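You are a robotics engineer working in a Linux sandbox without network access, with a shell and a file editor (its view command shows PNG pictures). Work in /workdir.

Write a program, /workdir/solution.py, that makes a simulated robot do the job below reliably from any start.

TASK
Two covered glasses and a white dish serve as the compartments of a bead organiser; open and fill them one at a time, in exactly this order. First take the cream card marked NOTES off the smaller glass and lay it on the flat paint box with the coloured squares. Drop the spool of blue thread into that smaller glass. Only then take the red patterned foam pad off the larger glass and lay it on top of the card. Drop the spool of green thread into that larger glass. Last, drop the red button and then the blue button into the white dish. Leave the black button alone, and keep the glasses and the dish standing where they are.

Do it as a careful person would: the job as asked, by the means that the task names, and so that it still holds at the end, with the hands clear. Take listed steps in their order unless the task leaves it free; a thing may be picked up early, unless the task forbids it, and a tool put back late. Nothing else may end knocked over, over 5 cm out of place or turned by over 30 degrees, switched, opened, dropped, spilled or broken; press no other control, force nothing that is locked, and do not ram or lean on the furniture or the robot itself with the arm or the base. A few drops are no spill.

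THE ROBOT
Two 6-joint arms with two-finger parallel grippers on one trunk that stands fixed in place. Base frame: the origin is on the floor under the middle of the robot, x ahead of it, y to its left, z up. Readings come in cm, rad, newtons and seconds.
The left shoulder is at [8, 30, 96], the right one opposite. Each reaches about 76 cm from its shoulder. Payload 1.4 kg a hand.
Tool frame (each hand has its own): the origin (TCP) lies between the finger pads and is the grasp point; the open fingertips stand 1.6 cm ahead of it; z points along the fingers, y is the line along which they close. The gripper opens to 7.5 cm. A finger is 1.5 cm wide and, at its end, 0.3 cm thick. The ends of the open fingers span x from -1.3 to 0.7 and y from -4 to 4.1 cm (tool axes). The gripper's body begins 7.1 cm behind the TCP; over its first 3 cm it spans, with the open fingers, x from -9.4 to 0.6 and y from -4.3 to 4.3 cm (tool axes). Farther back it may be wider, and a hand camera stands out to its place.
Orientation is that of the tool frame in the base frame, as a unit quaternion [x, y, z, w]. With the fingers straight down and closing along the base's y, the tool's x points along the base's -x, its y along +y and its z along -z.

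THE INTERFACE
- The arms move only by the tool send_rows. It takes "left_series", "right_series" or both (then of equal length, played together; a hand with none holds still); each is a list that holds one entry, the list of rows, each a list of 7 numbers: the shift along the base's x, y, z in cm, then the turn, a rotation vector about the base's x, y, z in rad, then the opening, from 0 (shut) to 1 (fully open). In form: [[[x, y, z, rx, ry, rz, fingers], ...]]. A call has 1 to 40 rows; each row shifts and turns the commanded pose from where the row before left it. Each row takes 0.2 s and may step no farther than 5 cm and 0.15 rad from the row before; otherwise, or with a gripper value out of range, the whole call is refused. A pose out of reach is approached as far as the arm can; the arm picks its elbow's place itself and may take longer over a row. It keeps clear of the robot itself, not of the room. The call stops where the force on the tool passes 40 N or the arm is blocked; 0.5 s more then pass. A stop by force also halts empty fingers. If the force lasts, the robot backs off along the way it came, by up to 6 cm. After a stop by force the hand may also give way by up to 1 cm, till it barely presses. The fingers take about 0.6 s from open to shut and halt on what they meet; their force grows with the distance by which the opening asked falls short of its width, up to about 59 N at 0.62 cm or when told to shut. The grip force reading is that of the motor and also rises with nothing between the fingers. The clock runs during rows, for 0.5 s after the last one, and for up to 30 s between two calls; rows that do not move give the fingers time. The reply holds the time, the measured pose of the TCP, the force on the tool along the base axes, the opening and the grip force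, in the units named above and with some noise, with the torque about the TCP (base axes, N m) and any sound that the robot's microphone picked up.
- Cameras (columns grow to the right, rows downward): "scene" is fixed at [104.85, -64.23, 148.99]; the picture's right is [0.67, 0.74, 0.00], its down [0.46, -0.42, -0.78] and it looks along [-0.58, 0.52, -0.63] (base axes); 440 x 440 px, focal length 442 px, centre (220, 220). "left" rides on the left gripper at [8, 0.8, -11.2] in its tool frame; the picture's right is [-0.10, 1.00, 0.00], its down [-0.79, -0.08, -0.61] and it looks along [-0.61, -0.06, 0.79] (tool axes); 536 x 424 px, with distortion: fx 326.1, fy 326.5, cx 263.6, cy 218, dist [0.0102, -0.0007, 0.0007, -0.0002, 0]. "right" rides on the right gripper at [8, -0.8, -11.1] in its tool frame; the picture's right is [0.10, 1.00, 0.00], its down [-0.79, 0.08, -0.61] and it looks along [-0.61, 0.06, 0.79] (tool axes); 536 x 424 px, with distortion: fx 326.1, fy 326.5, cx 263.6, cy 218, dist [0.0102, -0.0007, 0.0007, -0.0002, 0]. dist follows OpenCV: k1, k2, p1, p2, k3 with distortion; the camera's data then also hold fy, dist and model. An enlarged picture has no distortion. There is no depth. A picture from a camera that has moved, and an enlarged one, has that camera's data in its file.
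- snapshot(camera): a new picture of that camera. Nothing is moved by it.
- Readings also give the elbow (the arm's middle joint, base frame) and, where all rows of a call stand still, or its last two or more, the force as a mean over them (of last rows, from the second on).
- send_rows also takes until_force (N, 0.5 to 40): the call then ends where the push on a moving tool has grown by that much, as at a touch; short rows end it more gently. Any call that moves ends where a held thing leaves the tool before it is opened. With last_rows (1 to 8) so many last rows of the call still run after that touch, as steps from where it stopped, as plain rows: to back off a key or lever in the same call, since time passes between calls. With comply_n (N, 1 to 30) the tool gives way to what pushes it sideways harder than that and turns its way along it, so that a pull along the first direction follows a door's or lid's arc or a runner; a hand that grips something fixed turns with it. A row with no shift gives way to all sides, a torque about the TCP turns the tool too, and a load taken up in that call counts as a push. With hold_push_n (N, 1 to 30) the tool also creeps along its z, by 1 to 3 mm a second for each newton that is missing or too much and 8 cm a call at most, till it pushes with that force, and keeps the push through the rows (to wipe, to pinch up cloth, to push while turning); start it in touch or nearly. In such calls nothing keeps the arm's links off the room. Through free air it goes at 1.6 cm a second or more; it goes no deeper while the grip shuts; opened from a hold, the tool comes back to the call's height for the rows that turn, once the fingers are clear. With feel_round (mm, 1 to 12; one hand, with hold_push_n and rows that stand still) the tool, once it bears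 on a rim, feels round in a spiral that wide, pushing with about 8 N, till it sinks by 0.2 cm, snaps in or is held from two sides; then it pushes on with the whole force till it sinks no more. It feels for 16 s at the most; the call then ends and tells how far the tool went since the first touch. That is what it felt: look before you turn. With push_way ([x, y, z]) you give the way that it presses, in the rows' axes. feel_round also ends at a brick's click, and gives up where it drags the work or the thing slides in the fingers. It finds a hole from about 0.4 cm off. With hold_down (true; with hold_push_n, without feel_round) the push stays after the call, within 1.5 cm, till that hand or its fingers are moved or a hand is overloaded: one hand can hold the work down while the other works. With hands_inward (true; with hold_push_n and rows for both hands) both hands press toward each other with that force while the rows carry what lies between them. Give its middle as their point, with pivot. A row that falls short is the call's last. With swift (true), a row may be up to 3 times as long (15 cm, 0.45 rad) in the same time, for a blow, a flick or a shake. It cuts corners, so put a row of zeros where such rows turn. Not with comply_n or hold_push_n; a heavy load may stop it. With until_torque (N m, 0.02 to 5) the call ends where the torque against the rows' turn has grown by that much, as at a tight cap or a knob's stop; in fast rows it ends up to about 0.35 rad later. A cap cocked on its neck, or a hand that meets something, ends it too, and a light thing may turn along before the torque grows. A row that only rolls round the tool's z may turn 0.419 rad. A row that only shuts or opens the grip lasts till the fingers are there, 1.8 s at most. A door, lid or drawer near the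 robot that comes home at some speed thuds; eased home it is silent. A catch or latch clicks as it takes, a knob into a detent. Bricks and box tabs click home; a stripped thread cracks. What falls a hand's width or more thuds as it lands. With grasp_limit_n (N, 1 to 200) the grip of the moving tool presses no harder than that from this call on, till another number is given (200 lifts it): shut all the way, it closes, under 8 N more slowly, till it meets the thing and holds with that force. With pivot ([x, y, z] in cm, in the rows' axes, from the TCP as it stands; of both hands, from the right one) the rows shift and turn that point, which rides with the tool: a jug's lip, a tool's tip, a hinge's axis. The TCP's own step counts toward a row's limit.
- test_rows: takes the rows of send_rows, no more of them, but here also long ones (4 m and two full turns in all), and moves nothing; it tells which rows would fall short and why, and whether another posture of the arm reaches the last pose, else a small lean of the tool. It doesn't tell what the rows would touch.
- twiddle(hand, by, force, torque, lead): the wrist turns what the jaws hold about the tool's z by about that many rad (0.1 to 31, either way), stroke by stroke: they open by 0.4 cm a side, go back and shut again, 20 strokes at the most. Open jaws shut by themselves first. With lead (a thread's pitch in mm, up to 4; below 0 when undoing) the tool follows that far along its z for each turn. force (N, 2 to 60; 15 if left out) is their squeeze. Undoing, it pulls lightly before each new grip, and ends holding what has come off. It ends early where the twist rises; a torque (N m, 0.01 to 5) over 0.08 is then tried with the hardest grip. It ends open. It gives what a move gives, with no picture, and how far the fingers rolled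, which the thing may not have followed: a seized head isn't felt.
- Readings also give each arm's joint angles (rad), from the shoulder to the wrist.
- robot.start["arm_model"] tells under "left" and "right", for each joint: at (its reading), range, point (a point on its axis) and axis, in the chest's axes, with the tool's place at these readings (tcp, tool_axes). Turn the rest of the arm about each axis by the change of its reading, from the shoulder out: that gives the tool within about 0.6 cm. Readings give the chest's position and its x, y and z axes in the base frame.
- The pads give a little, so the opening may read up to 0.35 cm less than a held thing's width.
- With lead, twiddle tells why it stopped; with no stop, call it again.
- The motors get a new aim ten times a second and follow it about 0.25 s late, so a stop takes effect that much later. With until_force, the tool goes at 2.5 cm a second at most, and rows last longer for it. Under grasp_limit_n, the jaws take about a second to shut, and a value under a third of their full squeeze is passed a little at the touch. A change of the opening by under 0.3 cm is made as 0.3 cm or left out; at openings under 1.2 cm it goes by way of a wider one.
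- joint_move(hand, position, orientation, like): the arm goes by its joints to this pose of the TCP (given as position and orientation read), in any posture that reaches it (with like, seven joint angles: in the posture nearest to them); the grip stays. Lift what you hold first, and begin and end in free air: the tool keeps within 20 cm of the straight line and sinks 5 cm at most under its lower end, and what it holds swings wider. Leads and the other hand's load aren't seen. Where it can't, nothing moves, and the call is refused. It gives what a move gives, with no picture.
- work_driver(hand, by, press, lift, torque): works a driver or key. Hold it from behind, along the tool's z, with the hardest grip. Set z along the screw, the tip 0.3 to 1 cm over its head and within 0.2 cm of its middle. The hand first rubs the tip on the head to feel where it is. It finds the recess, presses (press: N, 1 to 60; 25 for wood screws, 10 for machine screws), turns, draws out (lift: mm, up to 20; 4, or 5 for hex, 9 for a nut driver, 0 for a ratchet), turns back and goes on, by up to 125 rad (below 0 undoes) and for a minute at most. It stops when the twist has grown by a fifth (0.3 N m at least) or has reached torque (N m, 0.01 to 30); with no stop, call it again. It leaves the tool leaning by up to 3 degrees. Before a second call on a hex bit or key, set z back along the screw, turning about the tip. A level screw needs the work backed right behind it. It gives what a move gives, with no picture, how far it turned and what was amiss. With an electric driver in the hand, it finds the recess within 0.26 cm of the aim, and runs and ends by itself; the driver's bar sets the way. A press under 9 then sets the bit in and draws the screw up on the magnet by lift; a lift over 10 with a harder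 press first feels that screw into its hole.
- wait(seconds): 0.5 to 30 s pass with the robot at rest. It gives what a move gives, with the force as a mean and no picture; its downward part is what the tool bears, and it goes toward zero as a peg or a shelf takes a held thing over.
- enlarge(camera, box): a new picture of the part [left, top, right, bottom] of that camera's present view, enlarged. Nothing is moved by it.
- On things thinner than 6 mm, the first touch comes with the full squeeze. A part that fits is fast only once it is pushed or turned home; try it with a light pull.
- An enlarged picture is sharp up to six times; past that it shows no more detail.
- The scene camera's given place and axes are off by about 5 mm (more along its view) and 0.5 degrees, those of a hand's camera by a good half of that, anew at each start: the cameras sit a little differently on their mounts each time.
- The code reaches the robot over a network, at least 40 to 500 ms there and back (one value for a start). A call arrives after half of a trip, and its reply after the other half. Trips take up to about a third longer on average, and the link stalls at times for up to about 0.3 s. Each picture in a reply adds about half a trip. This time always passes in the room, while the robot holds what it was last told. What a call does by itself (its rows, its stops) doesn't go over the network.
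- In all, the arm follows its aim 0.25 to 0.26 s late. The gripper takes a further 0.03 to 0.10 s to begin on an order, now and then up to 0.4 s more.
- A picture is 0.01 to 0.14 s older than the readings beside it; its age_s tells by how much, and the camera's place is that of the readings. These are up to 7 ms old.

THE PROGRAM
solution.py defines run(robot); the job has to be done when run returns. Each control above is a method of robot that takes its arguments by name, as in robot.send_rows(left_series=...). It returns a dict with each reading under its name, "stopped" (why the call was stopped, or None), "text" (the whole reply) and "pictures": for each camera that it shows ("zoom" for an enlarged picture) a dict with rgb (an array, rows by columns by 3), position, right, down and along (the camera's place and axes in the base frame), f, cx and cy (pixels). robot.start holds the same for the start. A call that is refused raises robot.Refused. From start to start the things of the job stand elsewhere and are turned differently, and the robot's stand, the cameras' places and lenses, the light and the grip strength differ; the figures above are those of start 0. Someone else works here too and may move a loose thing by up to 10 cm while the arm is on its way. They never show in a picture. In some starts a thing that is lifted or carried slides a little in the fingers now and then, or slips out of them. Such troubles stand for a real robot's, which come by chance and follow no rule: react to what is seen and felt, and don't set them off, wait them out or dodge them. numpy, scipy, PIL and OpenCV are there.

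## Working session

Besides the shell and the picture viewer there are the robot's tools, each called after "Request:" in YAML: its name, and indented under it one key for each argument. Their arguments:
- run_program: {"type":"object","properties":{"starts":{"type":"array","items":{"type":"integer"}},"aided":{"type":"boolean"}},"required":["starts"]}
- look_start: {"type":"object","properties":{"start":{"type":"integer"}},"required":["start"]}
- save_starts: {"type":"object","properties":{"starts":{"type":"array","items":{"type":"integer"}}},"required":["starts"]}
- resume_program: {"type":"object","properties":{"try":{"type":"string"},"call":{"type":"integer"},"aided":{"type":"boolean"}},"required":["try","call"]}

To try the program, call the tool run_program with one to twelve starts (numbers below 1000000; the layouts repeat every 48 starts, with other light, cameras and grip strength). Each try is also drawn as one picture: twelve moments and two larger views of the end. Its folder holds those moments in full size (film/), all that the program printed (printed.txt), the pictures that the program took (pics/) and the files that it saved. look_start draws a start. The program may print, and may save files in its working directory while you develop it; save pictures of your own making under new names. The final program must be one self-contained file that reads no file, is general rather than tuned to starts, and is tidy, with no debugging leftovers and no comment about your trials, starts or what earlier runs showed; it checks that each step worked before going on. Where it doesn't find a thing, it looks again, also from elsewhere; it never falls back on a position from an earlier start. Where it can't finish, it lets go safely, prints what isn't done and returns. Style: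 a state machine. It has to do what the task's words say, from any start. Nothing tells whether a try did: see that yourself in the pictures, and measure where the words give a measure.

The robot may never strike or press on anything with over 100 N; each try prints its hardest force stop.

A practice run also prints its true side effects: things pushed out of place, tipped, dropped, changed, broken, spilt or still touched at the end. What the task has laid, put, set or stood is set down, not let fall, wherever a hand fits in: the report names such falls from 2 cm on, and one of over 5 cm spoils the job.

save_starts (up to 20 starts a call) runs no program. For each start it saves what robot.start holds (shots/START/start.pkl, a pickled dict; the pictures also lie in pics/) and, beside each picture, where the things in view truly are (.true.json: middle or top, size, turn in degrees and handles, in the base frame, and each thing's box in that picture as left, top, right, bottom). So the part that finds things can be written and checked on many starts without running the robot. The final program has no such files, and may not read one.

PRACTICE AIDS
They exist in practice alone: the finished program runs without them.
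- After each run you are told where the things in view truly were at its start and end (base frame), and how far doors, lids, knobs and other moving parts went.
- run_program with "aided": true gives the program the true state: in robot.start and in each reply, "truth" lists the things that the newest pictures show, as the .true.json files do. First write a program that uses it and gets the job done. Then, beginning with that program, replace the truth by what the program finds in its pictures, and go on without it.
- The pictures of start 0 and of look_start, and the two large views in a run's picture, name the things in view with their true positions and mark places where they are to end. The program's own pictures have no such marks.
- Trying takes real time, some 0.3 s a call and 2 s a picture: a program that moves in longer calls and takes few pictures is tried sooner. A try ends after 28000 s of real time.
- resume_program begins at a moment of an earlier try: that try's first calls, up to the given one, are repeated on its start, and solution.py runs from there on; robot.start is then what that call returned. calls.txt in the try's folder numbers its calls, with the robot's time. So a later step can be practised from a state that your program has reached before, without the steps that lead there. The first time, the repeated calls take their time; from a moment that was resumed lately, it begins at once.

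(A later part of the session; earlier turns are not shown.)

```bash
cd /workdir && cat dev/vis0.py && cat dev/util.py dev/tab.py dev/mont.py
```

```text
from util import *
from scipy.ndimage import map_coordinates
TABLE=80.
def ramp(x,lo,hi): return np.clip((x-lo)/(hi-lo),0,1)
def rotvec(v): return Rot.from_rotvec(v).as_matrix()
PAN_TINTS=[(-.88,.56),(-.84,-.16),(-.48,-.75),(.19,-.41),None,None,(-.03,-1.27),(.38,-.72),(1.02,.15),(.83,.54),(.27,1.02),(-.42,.96)]
def hue(a,b,t,width=0.3):
    n=np.hypot(*t);along=(a*t[0]+b*t[1])/n;across=np.abs(a*t[1]-b*t[0])/n
    return ramp(along,0.35*n,0.6*n)*ramp(across/np.maximum(along,.05),width,0.5*width)
CL={
 'wood':lambda a,b,l:ramp(np.hypot(a-.02,(b+.03)*.75),.16,.08)*ramp(l,-1.1,-.8),
 'white':lambda a,b,l:ramp(np.hypot(a+.18,b-.29),.2,.1)*ramp(l,-.6,-.3),
 'cream':lambda a,b,l:ramp(np.hypot(a+.135,b-.135),.115,.055)*ramp(l,-.5,-.2),
 'red':lambda a,b,l:ramp(a,.14,.45)*ramp(b,-.45,-.25),
 'blue':lambda a,b,l:ramp(b-a,.55,.8)*ramp(b,.3,.42)*ramp(a,0,-.15),
 'green':lambda a,b,l:ramp(a,-.2,-.45)*ramp(b,.1,-.1),
 'dark':lambda a,b,l:ramp(l,-.4,-.8)*ramp(np.hypot(a+.1,b-.18),.4,.25),
 'foam':lambda a,b,l:ramp(b+.3*a,.08,.2)*ramp(a,-.4,-.3)*np.maximum(ramp(l,-.9,-.6),ramp(a,0,.2)),
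 'damask':lambda a,b,l:ramp(b,.1,.22)*ramp(a,-.05,.15)*ramp(b,.8,.6),
}
for i,t in enumerate(PAN_TINTS):
    if t: CL[i]=lambda a,b,l,t=t:hue(a,b,t)
class View:
    def __init__(s,c,pos,rot,free=None):
        rgb=c['rgb'];s.f=c['f'];s.c=np.array([c['cx'],c['cy']])-.5
        if 'dist' in c:
            K=np.array([[s.f,0,s.c[0]],[0,c['fy'],s.c[1]],[0,0,1]]);K2=K.copy();K2[1,1]=s.f
            mx,my=cv2.initUndistortRectifyMap(K,np.array(c['dist']),None,K2,rgb.shape[1::-1],cv2.CV_32FC1)
            rgb=cv2.remap(rgb,mx,my,cv2.INTER_CUBIC,borderMode=cv2.BORDER_REPLICATE)
        s.rgb=rgb;s.pos=pos;s.rot=rot
        s.free=np.ones(rgb.shape[:2],'f4') if free is None else free
        s.img=cv2.GaussianBlur(rgb.astype('f4'),(0,0),0.8)
        g=np.log(s.img+6);F=np.dstack([g[...,0]-g[...,1],g[...,2]-g[...,1],g.mean(2)])
        v,u=np.mgrid[2:rgb.shape[0]:5,2:rgb.shape[1]:5].reshape(2,-1)
        P=s.ground(np.c_[u,v],TABLE);S=cv2.blur(F,(5,5))[v,u]
        ok=(s.free[v,u]>0)&(P[:,0]>36)&(P[:,0]<68)&(abs(P[:,1]-10)<65)&(abs(S[:,0]-.23)<.1)&(abs(S[:,1]+.34)<.11)
        s.wood=np.median(S[ok],0) if ok.sum()>50 else np.array([.21,-.33,4.6])
        s.F=F-s.wood.astype('f4');s.maps={}
    def cls(s,n):
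        if n not in s.maps: s.maps[n]=CL[n](*s.F.transpose(2,0,1)).astype('f4')
        return s.maps[n]
    def proj(s,P):
        d=(P-s.pos)@s.rot;return s.c+s.f*d[...,:2]/np.maximum(d[...,2:],1e-2)
    def ground(s,U,z):
        d=np.c_[(U-s.c)/s.f,np.ones(len(U))]@s.rot.T
        return s.pos+d*((z-s.pos[2])/np.minimum(d[:,2:],-1e-3))
def sample(im,U):
    U=np.clip(U,-1e4,1e4).astype('f4');sh=U.shape[:-1]
    U=U.reshape(-1,sh[-1],2)
    return cv2.remap(im,U,None,cv2.INTER_LINEAR).reshape(sh+im.shape[2:])
def ring(r,n):
    a=np.arange(n)*2*np.pi/n;N=np.c_[np.cos(a),np.sin(a)];return r*N,N
def rect(hx,hy,step,inset=0.35):
    P=[];N=[]
    for n,h,w in(((1,0),hx,hy),((-1,0),hx,hy),((0,1),hy,hx),((0,-1),hy,hx)):
        for t in np.linspace(inset-w,w-inset,max(2,int(round(2*w/step)))):
            P.append((n[0]*h-n[1]*t,n[1]*h+n[0]*t));N.append(n)
    return np.array(P),np.array(N,float)
def lift(P,z): return np.c_[P,np.broadcast_to(z,len(P))]
def prism(outline,z0,z1,eye,cls,far_only=False):
    P,N=outline;near=((eye[:2]-P)*N).sum(1)>0
    z=np.where(near==(eye[2]>(z0+z1)/2),z0,z1);k=~near if far_only else np.ones(len(P),bool)
    T=np.c_[-N[:,1],N[:,0],0*z]*(1 if eye[2]>(z0+z1)/2 else -1)
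    return cls,lift(P,z)[k],T[k]
PANS=[np.array([-6.25+2.5*(i%6),-1.8-3.1*(i//6)]) for i in range(12)]
G=dict(card=(6.35,3.8,.2),pad=(4.4,5.85,.8),pan=(1.025,1.25,1.2),button=(1.08,.1,.3),spool=(1.4,3.9,4.3,1.22),dish=(4.22,2.85))
def contour(kind,col,eye):
    if kind=='card': return [prism(rect(*G['card'][:2],.6),0,G['card'][2],eye,'cream')]
    if kind=='pad': return [prism(rect(*G['pad'][:2],.6,.6),0,G['pad'][2],eye,'foam')]
    if kind=='box':
        P,N=rect(*G['pan'][:2],.8,.55)
        return [prism((P+c,N),0,G['pan'][2],eye,i,True) for i,c in enumerate(PANS) if PAN_TINTS[i]]
    if kind=='button': return [prism(ring(G['button'][0],24),*G['button'][1:],eye,col)]
    if kind=='dish': return [prism(ring(G['dish'][0],40),G['dish'][1]-.1,G['dish'][1]+.1,eye,'white')]
    if kind=='spool':
        r,z0,z1,rt=G['spool']
        out=[prism(ring(r,24),z0,z1,eye,'white')]
        d=np.hypot(*eye[:2])
        if d>4:
            for sg in(-1,1):
                a=np.arctan2(eye[1],eye[0])+sg*np.arccos(rt/d);z=np.linspace(.7,2.8,5)
                out.append((col,np.c_[0*z+rt*np.cos(a),0*z+rt*np.sin(a),z],np.tile([0,0,sg*1.],(5,1))))
        return out
def grid(hx,hy,nx,ny): return np.stack(np.meshgrid(np.linspace(-hx,hx,nx),np.linspace(-hy,hy,ny)),-1).reshape(-1,2)
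def marks(kind,col):
    if kind=='card': return [('cream',.2,rect(5.8,3.25,1.3)[0],1.),('cream',.2,rect(7.,4.45,1.5)[0],-.8)],np.arange(0,180,10)
    if kind=='pad': return [('damask',.8,grid(3.7,5.1,5,6),1.),('damask',.8,rect(5.2,6.7,1.5)[0],-.8)],np.arange(0,180,10)
    if kind=='box': return [(i,1.2,c+grid(.5,.6,2,2),.1) for i,c in enumerate(PANS) if PAN_TINTS[i]],np.arange(0,360,6)
    if kind=='button': return [(col,.3,np.r_[ring(.8,12)[0],ring(.4,4)[0]],1.),(col,.3,ring(1.7,16)[0],-.6),('wood',.3,ring(1.9,16)[0],.2)],[0]
    if kind=='dish': return [('white',2.9,np.r_[ring(3.7,20)[0],ring(2,8)[0]],1.),('white',2.9,ring(5,24)[0],-.8)],[0]
    if kind=='spool': return [('white',4.3,ring(1.,12)[0],.6),('white',4.3,ring(2.1,12)[0],-.3),(col,1.5,ring(.6,6)[0],.5)],[0]
def search(v,kind,col,centre,half,z0,step=.25):
    M,yaws=marks(kind,col);pad=int(max(np.linalg.norm(m[2],axis=1).max() for m in M)/step)+2
    n=(np.broadcast_to(half,2)/step).astype(int)
    X=centre[:2]+step*np.stack(np.mgrid[-n[0]-pad:n[0]+pad+1,-n[1]-pad:n[1]+pad+1],-1)
    U={z:v.proj(np.dstack([X,np.full(X.shape[:2],z0+z)])) for z in{m[1] for m in M}}
    maps=[sample(v.cls(c)*v.free,U[z])*(w/len(P)) for c,z,P,w in M]
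    best=(-9,)
    for yaw in np.radians(yaws):
        S=np.zeros(2*n+1,'f4')
        for m,(c,z,P,w) in zip(maps,M):
            for i,j in np.rint(P@turn(2,yaw)[:2,:2].T/step).astype(int)+pad: S+=m[i:i+S.shape[0],j:j+S.shape[1]]
        S=cv2.GaussianBlur(S,(0,0),.8)
        i,j=np.unravel_index(S.argmax(),S.shape)
        if S[i,j]>best[0]: best=(S[i,j],np.r_[X[i+pad,j+pad],z0],turn(2,yaw))
    return best
def edges(v,parts,p,R,reach):
    out=[];seen=0
    s=np.arange(-reach-4,reach+4.01,.5)
    for c,P,T in parts:
        if not len(P): continue
        W=p+P@R.T;U=v.proj(W);t=v.proj(W+.01*T@R.T)-U
        N=np.c_[-t[:,1],t[:,0]];N/=np.linalg.norm(N,axis=1,keepdims=True)+1e-12
        L=U[:,None]+s[:,None]*N[:,None]
        fr=sample(v.free,L)>.99;m=sample(v.cls(c),L);im=sample(v.img,L)
        seen+=fr[:,len(s)//2-5:len(s)//2+6].all(1).sum()
        k=np.r_[np.ones(6),0,0,0,-np.ones(6)][None]/6
        st=cv2.filter2D(m,-1,k)*(cv2.erode(fr.astype('u1'),np.ones((1,11)))>0)*(abs(s)<=reach)
        j=(st*(1-.3*(s/reach)**2)).argmax(1);r=np.arange(len(P))
        g=np.linalg.norm(np.gradient(im,axis=1),axis=2)
        j2=np.clip((g*np.exp(-.5*((s-s[j][:,None])/2.5)**2)).argmax(1),3,len(s)-4)
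        w=g[r[:,None],j2[:,None]+np.arange(-3,4)];w=np.maximum(w-.6*w.max(1,keepdims=True),1e-9)
        off=s[j2]+.5*(w*np.arange(-3,4)).sum(1)/w.sum(1)
        ok=st[r,j]>.3
        out.append(np.c_[P,N,U+off[:,None]*N][ok])
    return np.vstack(out),seen
def resid(v,E,p,R):
    W=p+E[:,:3]@R.T;d=(W-v.pos)@v.rot;N=E[:,3:5];x=d[:,:2]/d[:,2:]
    r=((v.c+v.f*x-E[:,5:7])*N).sum(1)
    g=(v.f/d[:,2:]*np.c_[N,-(N*x).sum(1)])@v.rot.T
    return r,g,W
def refine(v,kind,col,p0,R0,sig=(2,2,2,.1,.1,.2)):
    x=np.zeros(6);p,R=p0,R0;px=v.f/np.linalg.norm(p0-v.pos);w0=1/np.array(sig)**2
    big=kind in('card','pad','dish')
    for cm in((1.3,.6,.25,.12) if big else (.6,.3,.12)):
        reach=max(3,round(cm*px))
        parts=contour(kind,col,(v.pos-p)@R)
        E,seen=edges(v,parts,p,R,reach)
        if len(E)<8: return None
        for sc in np.geomspace(reach,max(.7,reach/6),5):
            r,g,W=resid(v,E,p,R);Jm=np.c_[g,np.cross(W-p,g)]
            w=1/(1+(r/sc)**2)**2/max(1,sc/2)**2
            d=-np.linalg.solve(Jm.T@(Jm*w[:,None])+np.diag(w0),Jm.T@(w*r)+w0*x)
            x+=d;p=p+d[:3];R=rotvec(d[3:])@R
    r,g,W=resid(v,E,p,R);ok=abs(r)<max(1.2,.06*px)
    tot=sum(len(P) for c,P,T in parts)
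    return dict(p=p,R=R,E=E[ok],fit=ok.sum()/max(seen,1),cover=ok.sum()/tot,rms=np.sqrt((r[ok]**2).mean()) if ok.any() else 9,bad=E[~ok])
def named(truth):
    out={}
    T=[t for t in truth if 'size' in t]
    sp=sorted([t for t in T if t['name']=='thread spool'],key=lambda t:t['centre'][1])
    bt=sorted([t for t in T if t['name']=='button'],key=lambda t:t['centre'][1])
    for t,n in zip(sp,('green','blue')): out[('spool',n)]=t
    for t,n in zip(bt,('red','blue','dark')): out[('button',n)]=t
    for t in T:
        k={'chipboard journal card':'card','paint box':'box','damask foam stamp':'pad','glue dish':'dish'}.get(t['name'])
        if k: out[(k,None)]=t
    return {k:(np.r_[t['centre'][:2],t['foot_top_z'][0]],turn(2,np.radians(t['yaw']))) for k,t in out.items()}
def finger_pts(gap,sg):
    y=gap/2
    return np.array([[.7,y,1.6],[-.6,y,1.6],[.7,y+.3,1.6],[-.6,y+.3,1.6],[.7,y+2.6,-4.5],[.7,y+2.6,-7.1],[.7,y,-7.1],[-9.4,y,-5],[-9.4,y,-7.1],[-9.4,y+2.6,-5]])*[1,sg,1]
def handfree(c,r,h):
    p,R=pose(r,h);m=np.zeros(c['rgb'].shape[:2],'u1');gap=r[h+'_finger_gap']
    for P in(finger_pts(gap,1),finger_pts(gap,-1),np.array([[x,y,z] for x in(-9.4,.7) for y in(-4.5,4.5) for z in(-5,-10)])):
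        cv2.fillConvexPoly(m,cv2.convexHull(proj(c,p+P@R.T).astype('i4')),1)
    return 1-cv2.dilate(m,np.ones((25,25))).astype('f4')
def camR(c): return Rot.from_matrix(np.array([c['right'],c['down'],c['along']]).T).as_matrix()
import sys;sys.path.insert(0,'/workdir/dev')
from kin2 import *
from mont import mont
import pickle,cv2,glob,json,os
np.set_printoptions(precision=2,suppress=True,linewidth=160)
def proj(c,P):
    d=np.atleast_2d(P)-c['position'];z=d@c['along']
    return np.c_[c['cx']+c['f']*(d@c['right'])/z,c['cy']+c.get('fy',c['f'])*(d@c['down'])/z]
def pose(r,h): return np.array(r[h+'_position']),Rot.from_quat(r[h+'_orientation']).as_matrix()
def gam(a,g=0.6): return (255*(a/255.)**g).astype('uint8')
import json,glob,os,pickle
import numpy as np
def things(s):
    out=[]
    for c in ('scene','left','right'):
        f=f'/workdir/shots/{s}/pics/000_{c}.true.json'
        for t in json.load(open(f))['things']:
            if not any(t['name']==o['name'] and t.get('centre')==o.get('centre') for o in out): out.append(t)
    return out
if __name__=='__main__':
    S=sorted(int(x) for x in os.listdir('/workdir/shots'))
    sizes={}
    for s in S:
        if not os.path.exists(f'/workdir/shots/{s}/start.pkl'): continue
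        T=things(s)
        d=pickle.load(open(f'/workdir/shots/{s}/start.pkl','rb'))
        ab={'chipboard journal card':'card','paint box':'box','thread spool':'sp','damask foam stamp':'pad','button':'b','glue dish':'dish'}
        for t in T: sizes.setdefault(t['name'],set()).add((tuple(t.get('size',[])),tuple(t.get('foot_top_z',[]))))
        print(s,' '.join(f"{ab[t['name']]}({t['centre'][0]:.0f},{t['centre'][1]:.0f}"+(f",{t['yaw']:.0f})" if ab[t['name']] in('card','pad','box') else ')') for t in sorted(T,key=lambda t:(t['name'],t['centre'][1])) if t['name'] in ab), d['chest position'][2],np.round(d['left_position']),np.round(d['right_position']))
    for k,v in sizes.items(): print(k,sorted(v))
import sys
from PIL import Image,ImageDraw
def mont(files,out,cols=4,scale=1,labels=None):
    ims=[Image.open(f) if isinstance(f,str) else Image.fromarray(f) for f in files]
    ims=[im.resize((int(im.width*scale),int(im.height*scale)),Image.LANCZOS) for im in ims]
    w=max(i.width for i in ims);h=max(i.height for i in ims)
    W=Image.new('RGB',(w*cols,h*((len(ims)+cols-1)//cols)))
    for i,im in enumerate(ims):
        W.paste(im,(w*(i%cols),h*(i//cols)))
        t=labels[i] if labels else (files[i].split('/')[-1] if isinstance(files[i],str) else str(i))
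        ImageDraw.Draw(W).text((w*(i%cols)+3,h*(i//cols)+3),t,fill=(255,255,0))
    W.save(out)
if __name__=='__main__':
    mont(sys.argv[4:],sys.argv[1],int(sys.argv[2]),float(sys.argv[3]))
```

```bash
cd /workdir && cat dev/explib.py dev/kin2.py dev/truecam.py
```

```text
import pickle,time
HP=np.array([[0,4,1.6],[0,-4,1.6],[0.7,6.5,-6],[0.7,-6.5,-6],[-9.4,6.5,-6],[-9.4,-6.5,-6],[9.5,2,-10],[9.5,-2,-10],[9.5,0,-13],[-4.4,4,-19],[-4.4,-4,-19],[0,0,-19],[-9,0,-19]])
class X:
    def __init__(s,robot):
        s.r=robot; s.last=robot.start; s.log=[('start',{},robot.start)]
        s.cmd={h:ik(h,*s.pose(h)) for h in('left','right')}
        s.g={'left':1.,'right':1.}
    def pose(s,h): return np.array(s.last[h+'_position']),Rot.from_quat(s.last[h+'_orientation']).as_matrix()
    def call(s,name,tag=None,**k):
        try: r=getattr(s.r,name)(**k)
        except s.r.Refused as e:
            print('REFUSED',name,tag,e); return None
        s.log.append((name,dict(k,tag=tag,cmd=dict(s.cmd)),r))
        if 'left_position' in r: s.last=r
        return r
    def movej(s,goal,tag=None,hold=0,n=None,**k):
        if n is None:
            n=1
            while True:
                ok=True
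                for h,q in goal.items():
                    p,R=fk(h,np.linspace(s.cmd[h],q,n+1))
                    if np.linalg.norm(np.diff(p,axis=0),axis=1).max()>4 or Rot.from_matrix(R[1:]@R[:-1].transpose(0,2,1)).magnitude().max()>0.14: ok=False
                if ok:break
                n+=1
        rows={}
        for h,q in goal.items():
            p,R=fk(h,np.linspace(s.cmd[h],q,n+1))
            rows[h]=np.c_[np.diff(p,axis=0),Rot.from_matrix(R[1:]@R[:-1].transpose(0,2,1)).as_rotvec(),np.full(n,s.g[h])].tolist()+[[0,0,0,0,0,0,s.g[h]]]*hold
            s.cmd[h]=np.array(q)
        for i in range(0,n+hold,40):
            r=s.call('send_rows',tag,**{h+'_series':[rows[h][i:i+40]] for h in goal},**k)
            if r and (r['stopped'] or 'reach' in r['text']): print('!!',tag,r['stopped'],[l for l in r['text'].split('\n') if 'reach' in l])
        return r
    def save(s): pickle.dump(s.log,open('log.pkl','wb'))
    def zoom(s,cam,P,half,tag=None):
        c=s.r.start['pictures'][cam]; d=np.array(P)-c['position']; z=d@c['along']
        u=c['cx']+c['f']*(d@c['right'])/z; v=c['cy']+c['f']*(d@c['down'])/z; w=half*c['f']/z
        u=np.clip(u,w,440-w);v=np.clip(v,w,440-w)
        return s.call('enlarge',tag,camera=cam,box=[int(u-w),int(v-w),int(u-w)+int(2*w),int(v-w)+int(2*w)])
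DOWN=np.diag([-1.,1,-1])
def low(h,q):
    p,R=fk(h,q);return (p[...,None,:]+HP@np.swapaxes(R,-1,-2))
import numpy as np
from scipy.spatial.transform import Rotation as Rot
UPPER=26.4; FORE=np.hypot(24.5,6.0); BEND=np.arctan2(6.0,24.5); WRIST=7.4; HAND=np.array([4.4,0,16.63])
LIM=np.array([[-2.58,2.58],[-1.536,2.059],[0.035-np.pi/2,3.054-np.pi/2],[-1.536,1.536],[-1.536,1.536],[-2.059,2.059]])
BASE={'left':np.array([6.,30,96]),'right':np.array([6.,-30,96])}
FWD=np.array([[0,0,1.],[0,1,0],[-1,0,0]])
def turn(ax,a):
    a=np.asarray(a,float);c,s=np.cos(a),np.sin(a);M=np.zeros(a.shape+(3,3));i,j=(ax+1)%3,(ax+2)%3
    M[...,ax,ax]=1;M[...,i,i]=c;M[...,j,j]=c;M[...,i,j]=-s;M[...,j,i]=s
    return M
def fk(h,q,full=False):
    q=np.asarray(q,float)
    R1=turn(2,q[...,0]);S=BASE[h]+R1@[2.,0,0]
    R2=R1@turn(1,q[...,1]);E=S+R2@[0,0,UPPER]
    R3=R2@turn(1,q[...,2]);W=E+R3@[24.5,0,6.]
    R4=R3@turn(1,q[...,3]);V=W+R4@[WRIST,0,0]
    R5=R4@turn(2,q[...,4]);R=R5@turn(0,q[...,5])@FWD
    p=V+R@HAND
    if full: return p,R,np.stack([BASE[h]+0*S,S,E,W,V,V],-2),np.stack([R1[...,2],R1[...,1],R1[...,1],R1[...,1],R4[...,2],R5[...,0]],-2)
    return p,R
def ik(h,p,R):
    V=p-R@HAND-BASE[h];a=np.arctan2(V[...,1],V[...,0])
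    M=turn(2,-a)@R@FWD.T
    yaw=np.arcsin(np.clip(M[...,1,0],-1,1));pit=np.arctan2(-M[...,2,0],M[...,0,0]);roll=np.arctan2(-M[...,1,2],M[...,1,1])
    r=np.hypot(V[...,0],V[...,1])-2-WRIST*np.cos(pit);z=V[...,2]+WRIST*np.sin(pit);d=np.hypot(r,z)
    with np.errstate(invalid='ignore'):
        sh=np.arctan2(r,z)-np.arccos((d*d+UPPER**2-FORE**2)/(2*d*UPPER))
        el=np.arccos((d*d-UPPER**2-FORE**2)/(2*UPPER*FORE))-np.pi/2+BEND
    return np.stack([a,sh,el,pit-sh-el,yaw,roll],-1)
def qread(r,h):
    q=np.array(r[h+'_joint angles'])[[0,1,3,4,5,6]]-[0,0,np.pi/2,0,np.pi/2,0]
    return q*([-1,1,1,1,1,-1] if h=='left' else [1,1,1,1,-1,1])
def margin(q): return np.nan_to_num(np.minimum(q-LIM[:,0],LIM[:,1]-q).min(-1),nan=-1)
from util import *
from scipy.optimize import least_squares
def circ(r,z,n=48):
    a=np.linspace(0,2*np.pi,n,endpoint=False);return np.c_[r*np.cos(a),r*np.sin(a),np.full(n,z)]
def shape(t):
    n=t['name'];s=np.array(t['size'])/2
    if n in('chipboard journal card','damask foam stamp'): P=np.array([[i,j,k] for i in(-1,1) for j in(-1,1) for k in(-1,1)])*s
    elif n=='thread spool': P=np.r_[circ(1.4,-2.15),circ(1.4,2.15)]
    elif n=='button': P=np.r_[circ(1.05,-.2),circ(1.05,.2)]
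    elif n=='glue dish': P=np.r_[circ(4.25,1.4),circ(3.5,-.3),circ(2.3,-1.5)]
    else: return None
    return P@turn(2,np.radians(t['yaw'])).T+t['centre']
def camR(c): return np.array([c['right'],c['down'],c['along']]).T
def projd(c,pos,R,P):
    d=(P-pos)@R;x=d[:,:2]/d[:,2:];r2=(x*x).sum(1,keepdims=True)
    if 'dist' in c: x=x*(1+c['dist'][0]*r2+c['dist'][1]*r2*r2)
    return x*[c['f'],c.get('fy',c['f'])]+[c['cx'],c['cy']]
def obs_of(c,truth):
    O=[];H,W=c['rgb'].shape[:2]
    for t in truth:
        if 'box' not in t or 'size' not in t or t.get('tilt',0)>1: continue
        P=shape(t);b=np.array(t['box'],float)
        if P is None or b[0]<=0 or b[1]<=0 or b[2]>=W-1 or b[3]>=H-1: continue
        O.append((P,b,t['name']))
    return O
def boxres(c,pos,R,O):
    out=[]
    for P,b,n in O:
        u=projd(c,pos,R,P);out.append(np.r_[u.min(0),u.max(0)]-b)
    return np.array(out)
if __name__=='__main__':
    L=pickle.load(open('/workdir/runs/005_start4/log.pkl','rb'))
    for n,k,r in L[14:22]:
        if n=='snapshot':
            c=r['pictures'][k['camera']];print([ (t['name'][:8],t.get('box')) for t in r['truth']])
            O=obs_of(c,r['truth'])
            if len(O)<2: continue
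            f=lambda x:boxres(c,c['position']+x[:3],Rot.from_rotvec(x[3:]).as_matrix()@camR(c),O).ravel()
            s=least_squares(f,np.zeros(6),loss='soft_l1');s=least_squares(f,s.x,loss='cauchy')
            print(s.x[:3],np.degrees(s.x[3:]),s.fun.reshape(-1,4).round(1).tolist())
def true_scene(s):
    d=pickle.load(open(f'/workdir/shots/{s}/start.pkl','rb'))
    c0=d['pictures']['scene'];tr=json.load(open(f'/workdir/shots/{s}/pics/000_scene.true.json'))['things']
    O=obs_of(c0,tr)
    f=lambda x:np.r_[boxres(c0,c0['position']+x[:3],Rot.from_rotvec(x[3:]).as_matrix()@camR(c0),O).ravel()*2,x[:3]/.7,x[3:]/0.01]
    x=least_squares(f,np.zeros(6),loss='soft_l1').x;x=least_squares(f,x,loss='cauchy',f_scale=1.5).x
    return d,tr,c0['position']+x[:3],Rot.from_rotvec(x[3:]).as_matrix()@camR(c0),x
```

View /workdir/start0/pics/000_scene.png

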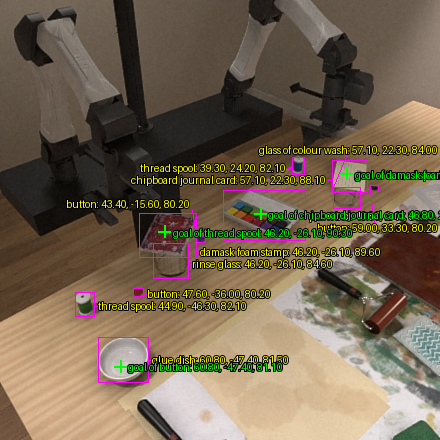

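```bash
cd /workdir && cat dev/t5.py | head -120; ls runs; ls runs/007_start1; ls runs/007_start1/pics | head -40; cat shots/0/pics/000_scene.true.json | head -c 3000
```

```text
from vis0 import *
MOUNT={'left':(np.array([8.08,.845,-11.145]),np.array([-.0973,.9953,0]),np.array([-.6093,-.0595,.7907])),'right':(np.array([7.98,-.813,-11.10]),np.array([.0975,.9952,0]),np.array([-.6095,.0599,.7905]))}
ims=[];AV={}
for hi,h in enumerate(('left','right')):
    p,r,a=MOUNT[h];Vs=[];TP=[]
    for s in range(59):
        if s==29: continue
        d=pickle.load(open(f'/workdir/shots/{s}/start.pkl','rb'))
        c=d['pictures'][h];v=View(c,p,Rot.from_matrix(np.c_[r,np.cross(a,r),a]).as_matrix())
        g=v.img[...,0];tips=[];m=np.zeros(g.shape,'f4')
        for sg in(-1,1):
            u=v.proj(np.array([.7,sg*3.85,1.6])).astype(int);w=g[u[1]-25:u[1]+45,u[0]-30:u[0]+30]
            lo,hi_=np.percentile(w,8),np.percentile(w,65);b=(w<(lo+hi_)/2).astype('u1')
            n,lab,st,_=cv2.connectedComponentsWithStats(b);k=1+st[1:,4].argmax();yy,xx=np.nonzero(lab==k);t=yy<yy.min()+3
            tips.append([xx[t].mean()+u[0]-30,yy.min()+u[1]-25]);ok=yy.min()>0 and 500<st[k,4]<1500
            sl=slice(0,264) if sg<0 else slice(264,None);m[:,sl]=ramp(g,hi_,lo)[:,sl]
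            if not ok: break
        else: Vs.append(m);TP.append(tips)
    TP=np.array(TP);med=TP.mean(0);print(h,len(TP),med,TP.std(0),v.proj(np.array([[.7,-3.85,1.6],[.7,3.85,1.6]])),np.diff(TP,axis=1).std(0))
    A=[]
    for m,t in zip(Vs,TP):
        z=complex(*(med[1]-med[0]))/complex(*(t[1]-t[0]));M=np.array([[z.real,-z.imag],[z.imag,z.real]]);A.append(cv2.warpAffine(m,np.c_[M,med[0]-M@t[0]],(536,424)))
    dark=np.median(A,0)
    A,Z=np.meshgrid(np.arange(400)/40,3-np.arange(400)/40)
    for sg in(1,-1):
        for a in(sample(dark,v.proj(np.dstack([2-A,0*A+sg*3.75,Z]))),sample(dark,v.proj(np.dstack([0*A+.7,sg*(1.75+A),Z])))):
            im=np.dstack([255-a*200]*3).astype('u1');im[abs(a-.5)<.04]=(255,0,0);im[::40,::3]=(0,0,255);im[::3,::40]=(0,0,255);im[120]=(0,150,0);im[:,80]=(0,150,0);ims.append(im)
mont(ims,'/workdir/pics/a.png',4)
004_start0
005_start0
005_start12
005_start26
005_start4
006_start1
007_start1
calls.txt
film
film.png
log.pkl
pics
printed.txt
solution.py
000_left.json
000_left.png
000_right.json
000_right.png
000_scene.json
000_scene.png
005_left.json
005_left.png
006_zoom.json
006_zoom.png
007_right.json
007_right.png
008_zoom.json
008_zoom.png
010_left.json
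010_left.png
011_right.json
011_right.png
014_left.json
014_left.png
015_zoom.json
015_zoom.png
016_right.json
016_right.png
017_zoom.json
017_zoom.png
019_left.json
019_left.png
020_right.json
020_right.png
023_left.json
023_left.png
024_right.json
024_right.png
{"time_s": 0.0, "things": [{"name": "chipboard journal card", "centre": [57.1, 22.3, 88.1], "size": [12.7, 7.6, 0.2], "yaw": -59.0, "tilt": 0, "foot_top_z": [88.0, 88.2], "box": [332, 160, 367, 192]}, {"name": "paint box", "centre": [46.8, 2.4, 80.8], "size": [16.5, 13.4, 1.6], "yaw": 12.0, "tilt": 0, "foot_top_z": [80.0, 81.6], "box": [223, 190, 305, 240]}, {"name": "thread spool", "centre": [39.3, 24.2, 82.1], "size": [2.8, 2.8, 4.3], "yaw": -42.0, "tilt": 0, "foot_top_z": [80.0, 84.3], "box": [292, 157, 304, 174]}, {"name": "glass of colour wash", "centre": [57.1, 22.3, 84.0], "size": [7.0, 6.8, 8.0], "yaw": -149.0, "tilt": 0, "foot_top_z": [80.0, 88.0], "box": [333, 187, 360, 208]}, {"name": "damask foam stamp", "centre": [46.2, -26.1, 89.6], "size": [8.8, 11.7, 0.8], "yaw": -143.0, "tilt": 0, "foot_top_z": [89.2, 90.0], "box": [139, 213, 196, 257]}, {"name": "thread spool", "centre": [44.9, -46.3, 82.1], "size": [2.8, 2.8, 4.3], "yaw": 5.0, "tilt": 0, "foot_top_z": [80.0, 84.3], "box": [75, 292, 94, 316]}, {"name": "rinse glass", "centre": [46.2, -26.1, 84.6], "size": [8.0, 7.8, 9.2], "yaw": -143.0, "tilt": 0, "foot_top_z": [80.0, 89.2], "box": [153, 243, 188, 278]}, {"name": "button", "centre": [47.6, -36.0, 80.2], "size": [2.2, 2.1, 0.4], "yaw": -168.0, "tilt": 0, "foot_top_z": [80.0, 80.4], "box": [133, 288, 143, 296]}, {"name": "glue dish", "centre": [60.8, -47.4, 81.5], "size": [8.5, 8.3, 3.0], "yaw": -99.0, "tilt": 0, "foot_top_z": [80.0, 83.0], "box": [98, 337, 148, 382]}, {"name": "button", "centre":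 [43.4, -15.6, 80.2], "size": [2.2, 2.1, 0.4], "yaw": -30.0, "tilt": 0, "foot_top_z": [80.0, 80.4], "box": [196, 236, 205, 242]}, {"name": "button", "centre": [59.0, 33.3, 80.2], "size": [2.2, 2.1, 0.4], "yaw": -90.0, "tilt": 0, "foot_top_z": [80.0, 80.4], "box": [370, 185, 378, 191]}]}
```

```bash
cd /workdir && mkdir -p pics && ls runs/005_start4/pics/*.png | head -70 | tr '\n' ' ' && python dev/mont.py pics/a.png 3 1 $(ls runs/005_start4/pics/*_{left,right}.png | sed -n '4p;9p;14p;30p;36p;42p')
```

```text
runs/005_start4/pics/000_left.png runs/005_start4/pics/000_right.png runs/005_start4/pics/000_scene.png runs/005_start4/pics/002_zoom.png runs/005_start4/pics/003_zoom.png runs/005_start4/pics/004_zoom.png runs/005_start4/pics/005_zoom.png runs/005_start4/pics/006_zoom.png runs/005_start4/pics/007_zoom.png runs/005_start4/pics/008_zoom.png runs/005_start4/pics/009_zoom.png runs/005_start4/pics/010_zoom.png runs/005_start4/pics/011_zoom.png runs/005_start4/pics/012_zoom.png runs/005_start4/pics/015_left.png runs/005_start4/pics/016_right.png runs/005_start4/pics/019_left.png runs/005_start4/pics/020_right.png runs/005_start4/pics/022_left.png runs/005_start4/pics/023_right.png runs/005_start4/pics/026_left.png runs/005_start4/pics/027_right.png runs/005_start4/pics/030_left.png runs/005_start4/pics/031_right.png runs/005_start4/pics/033_left.png runs/005_start4/pics/034_right.png runs/005_start4/pics/037_left.png runs/005_start4/pics/038_right.png runs/005_start4/pics/040_left.png runs/005_start4/pics/041_right.png runs/005_start4/pics/045_left.png runs/005_start4/pics/046_right.png runs/005_start4/pics/049_left.png runs/005_start4/pics/050_right.png runs/005_start4/pics/052_left.png runs/005_start4/pics/053_right.png runs/005_start4/pics/056_left.png runs/005_start4/pics/057_right.png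 runs/005_start4/pics/059_left.png runs/005_start4/pics/060_right.png runs/005_start4/pics/063_left.png runs/005_start4/pics/064_right.png runs/005_start4/pics/066_left.png runs/005_start4/pics/067_right.png runs/005_start4/pics/070_left.png runs/005_start4/pics/071_right.png runs/005_start4/pics/074_left.png runs/005_start4/pics/075_right.png runs/005_start4/pics/078_left.png runs/005_start4/pics/079_right.png runs/005_start4/pics/081_left.png runs/005_start4/pics/082_right.png runs/005_start4/pics/085_left.png runs/005_start4/pics/086_right.png runs/005_start4/pics/088_left.png runs/005_start4/pics/089_right.png runs/005_start4/pics/092_left.png runs/005_start4/pics/093_right.png runs/005_start4/pics/095_left.png runs/005_start4/pics/097_right.png runs/005_start4/pics/099_left.png runs/005_start4/pics/100_right.png 
```

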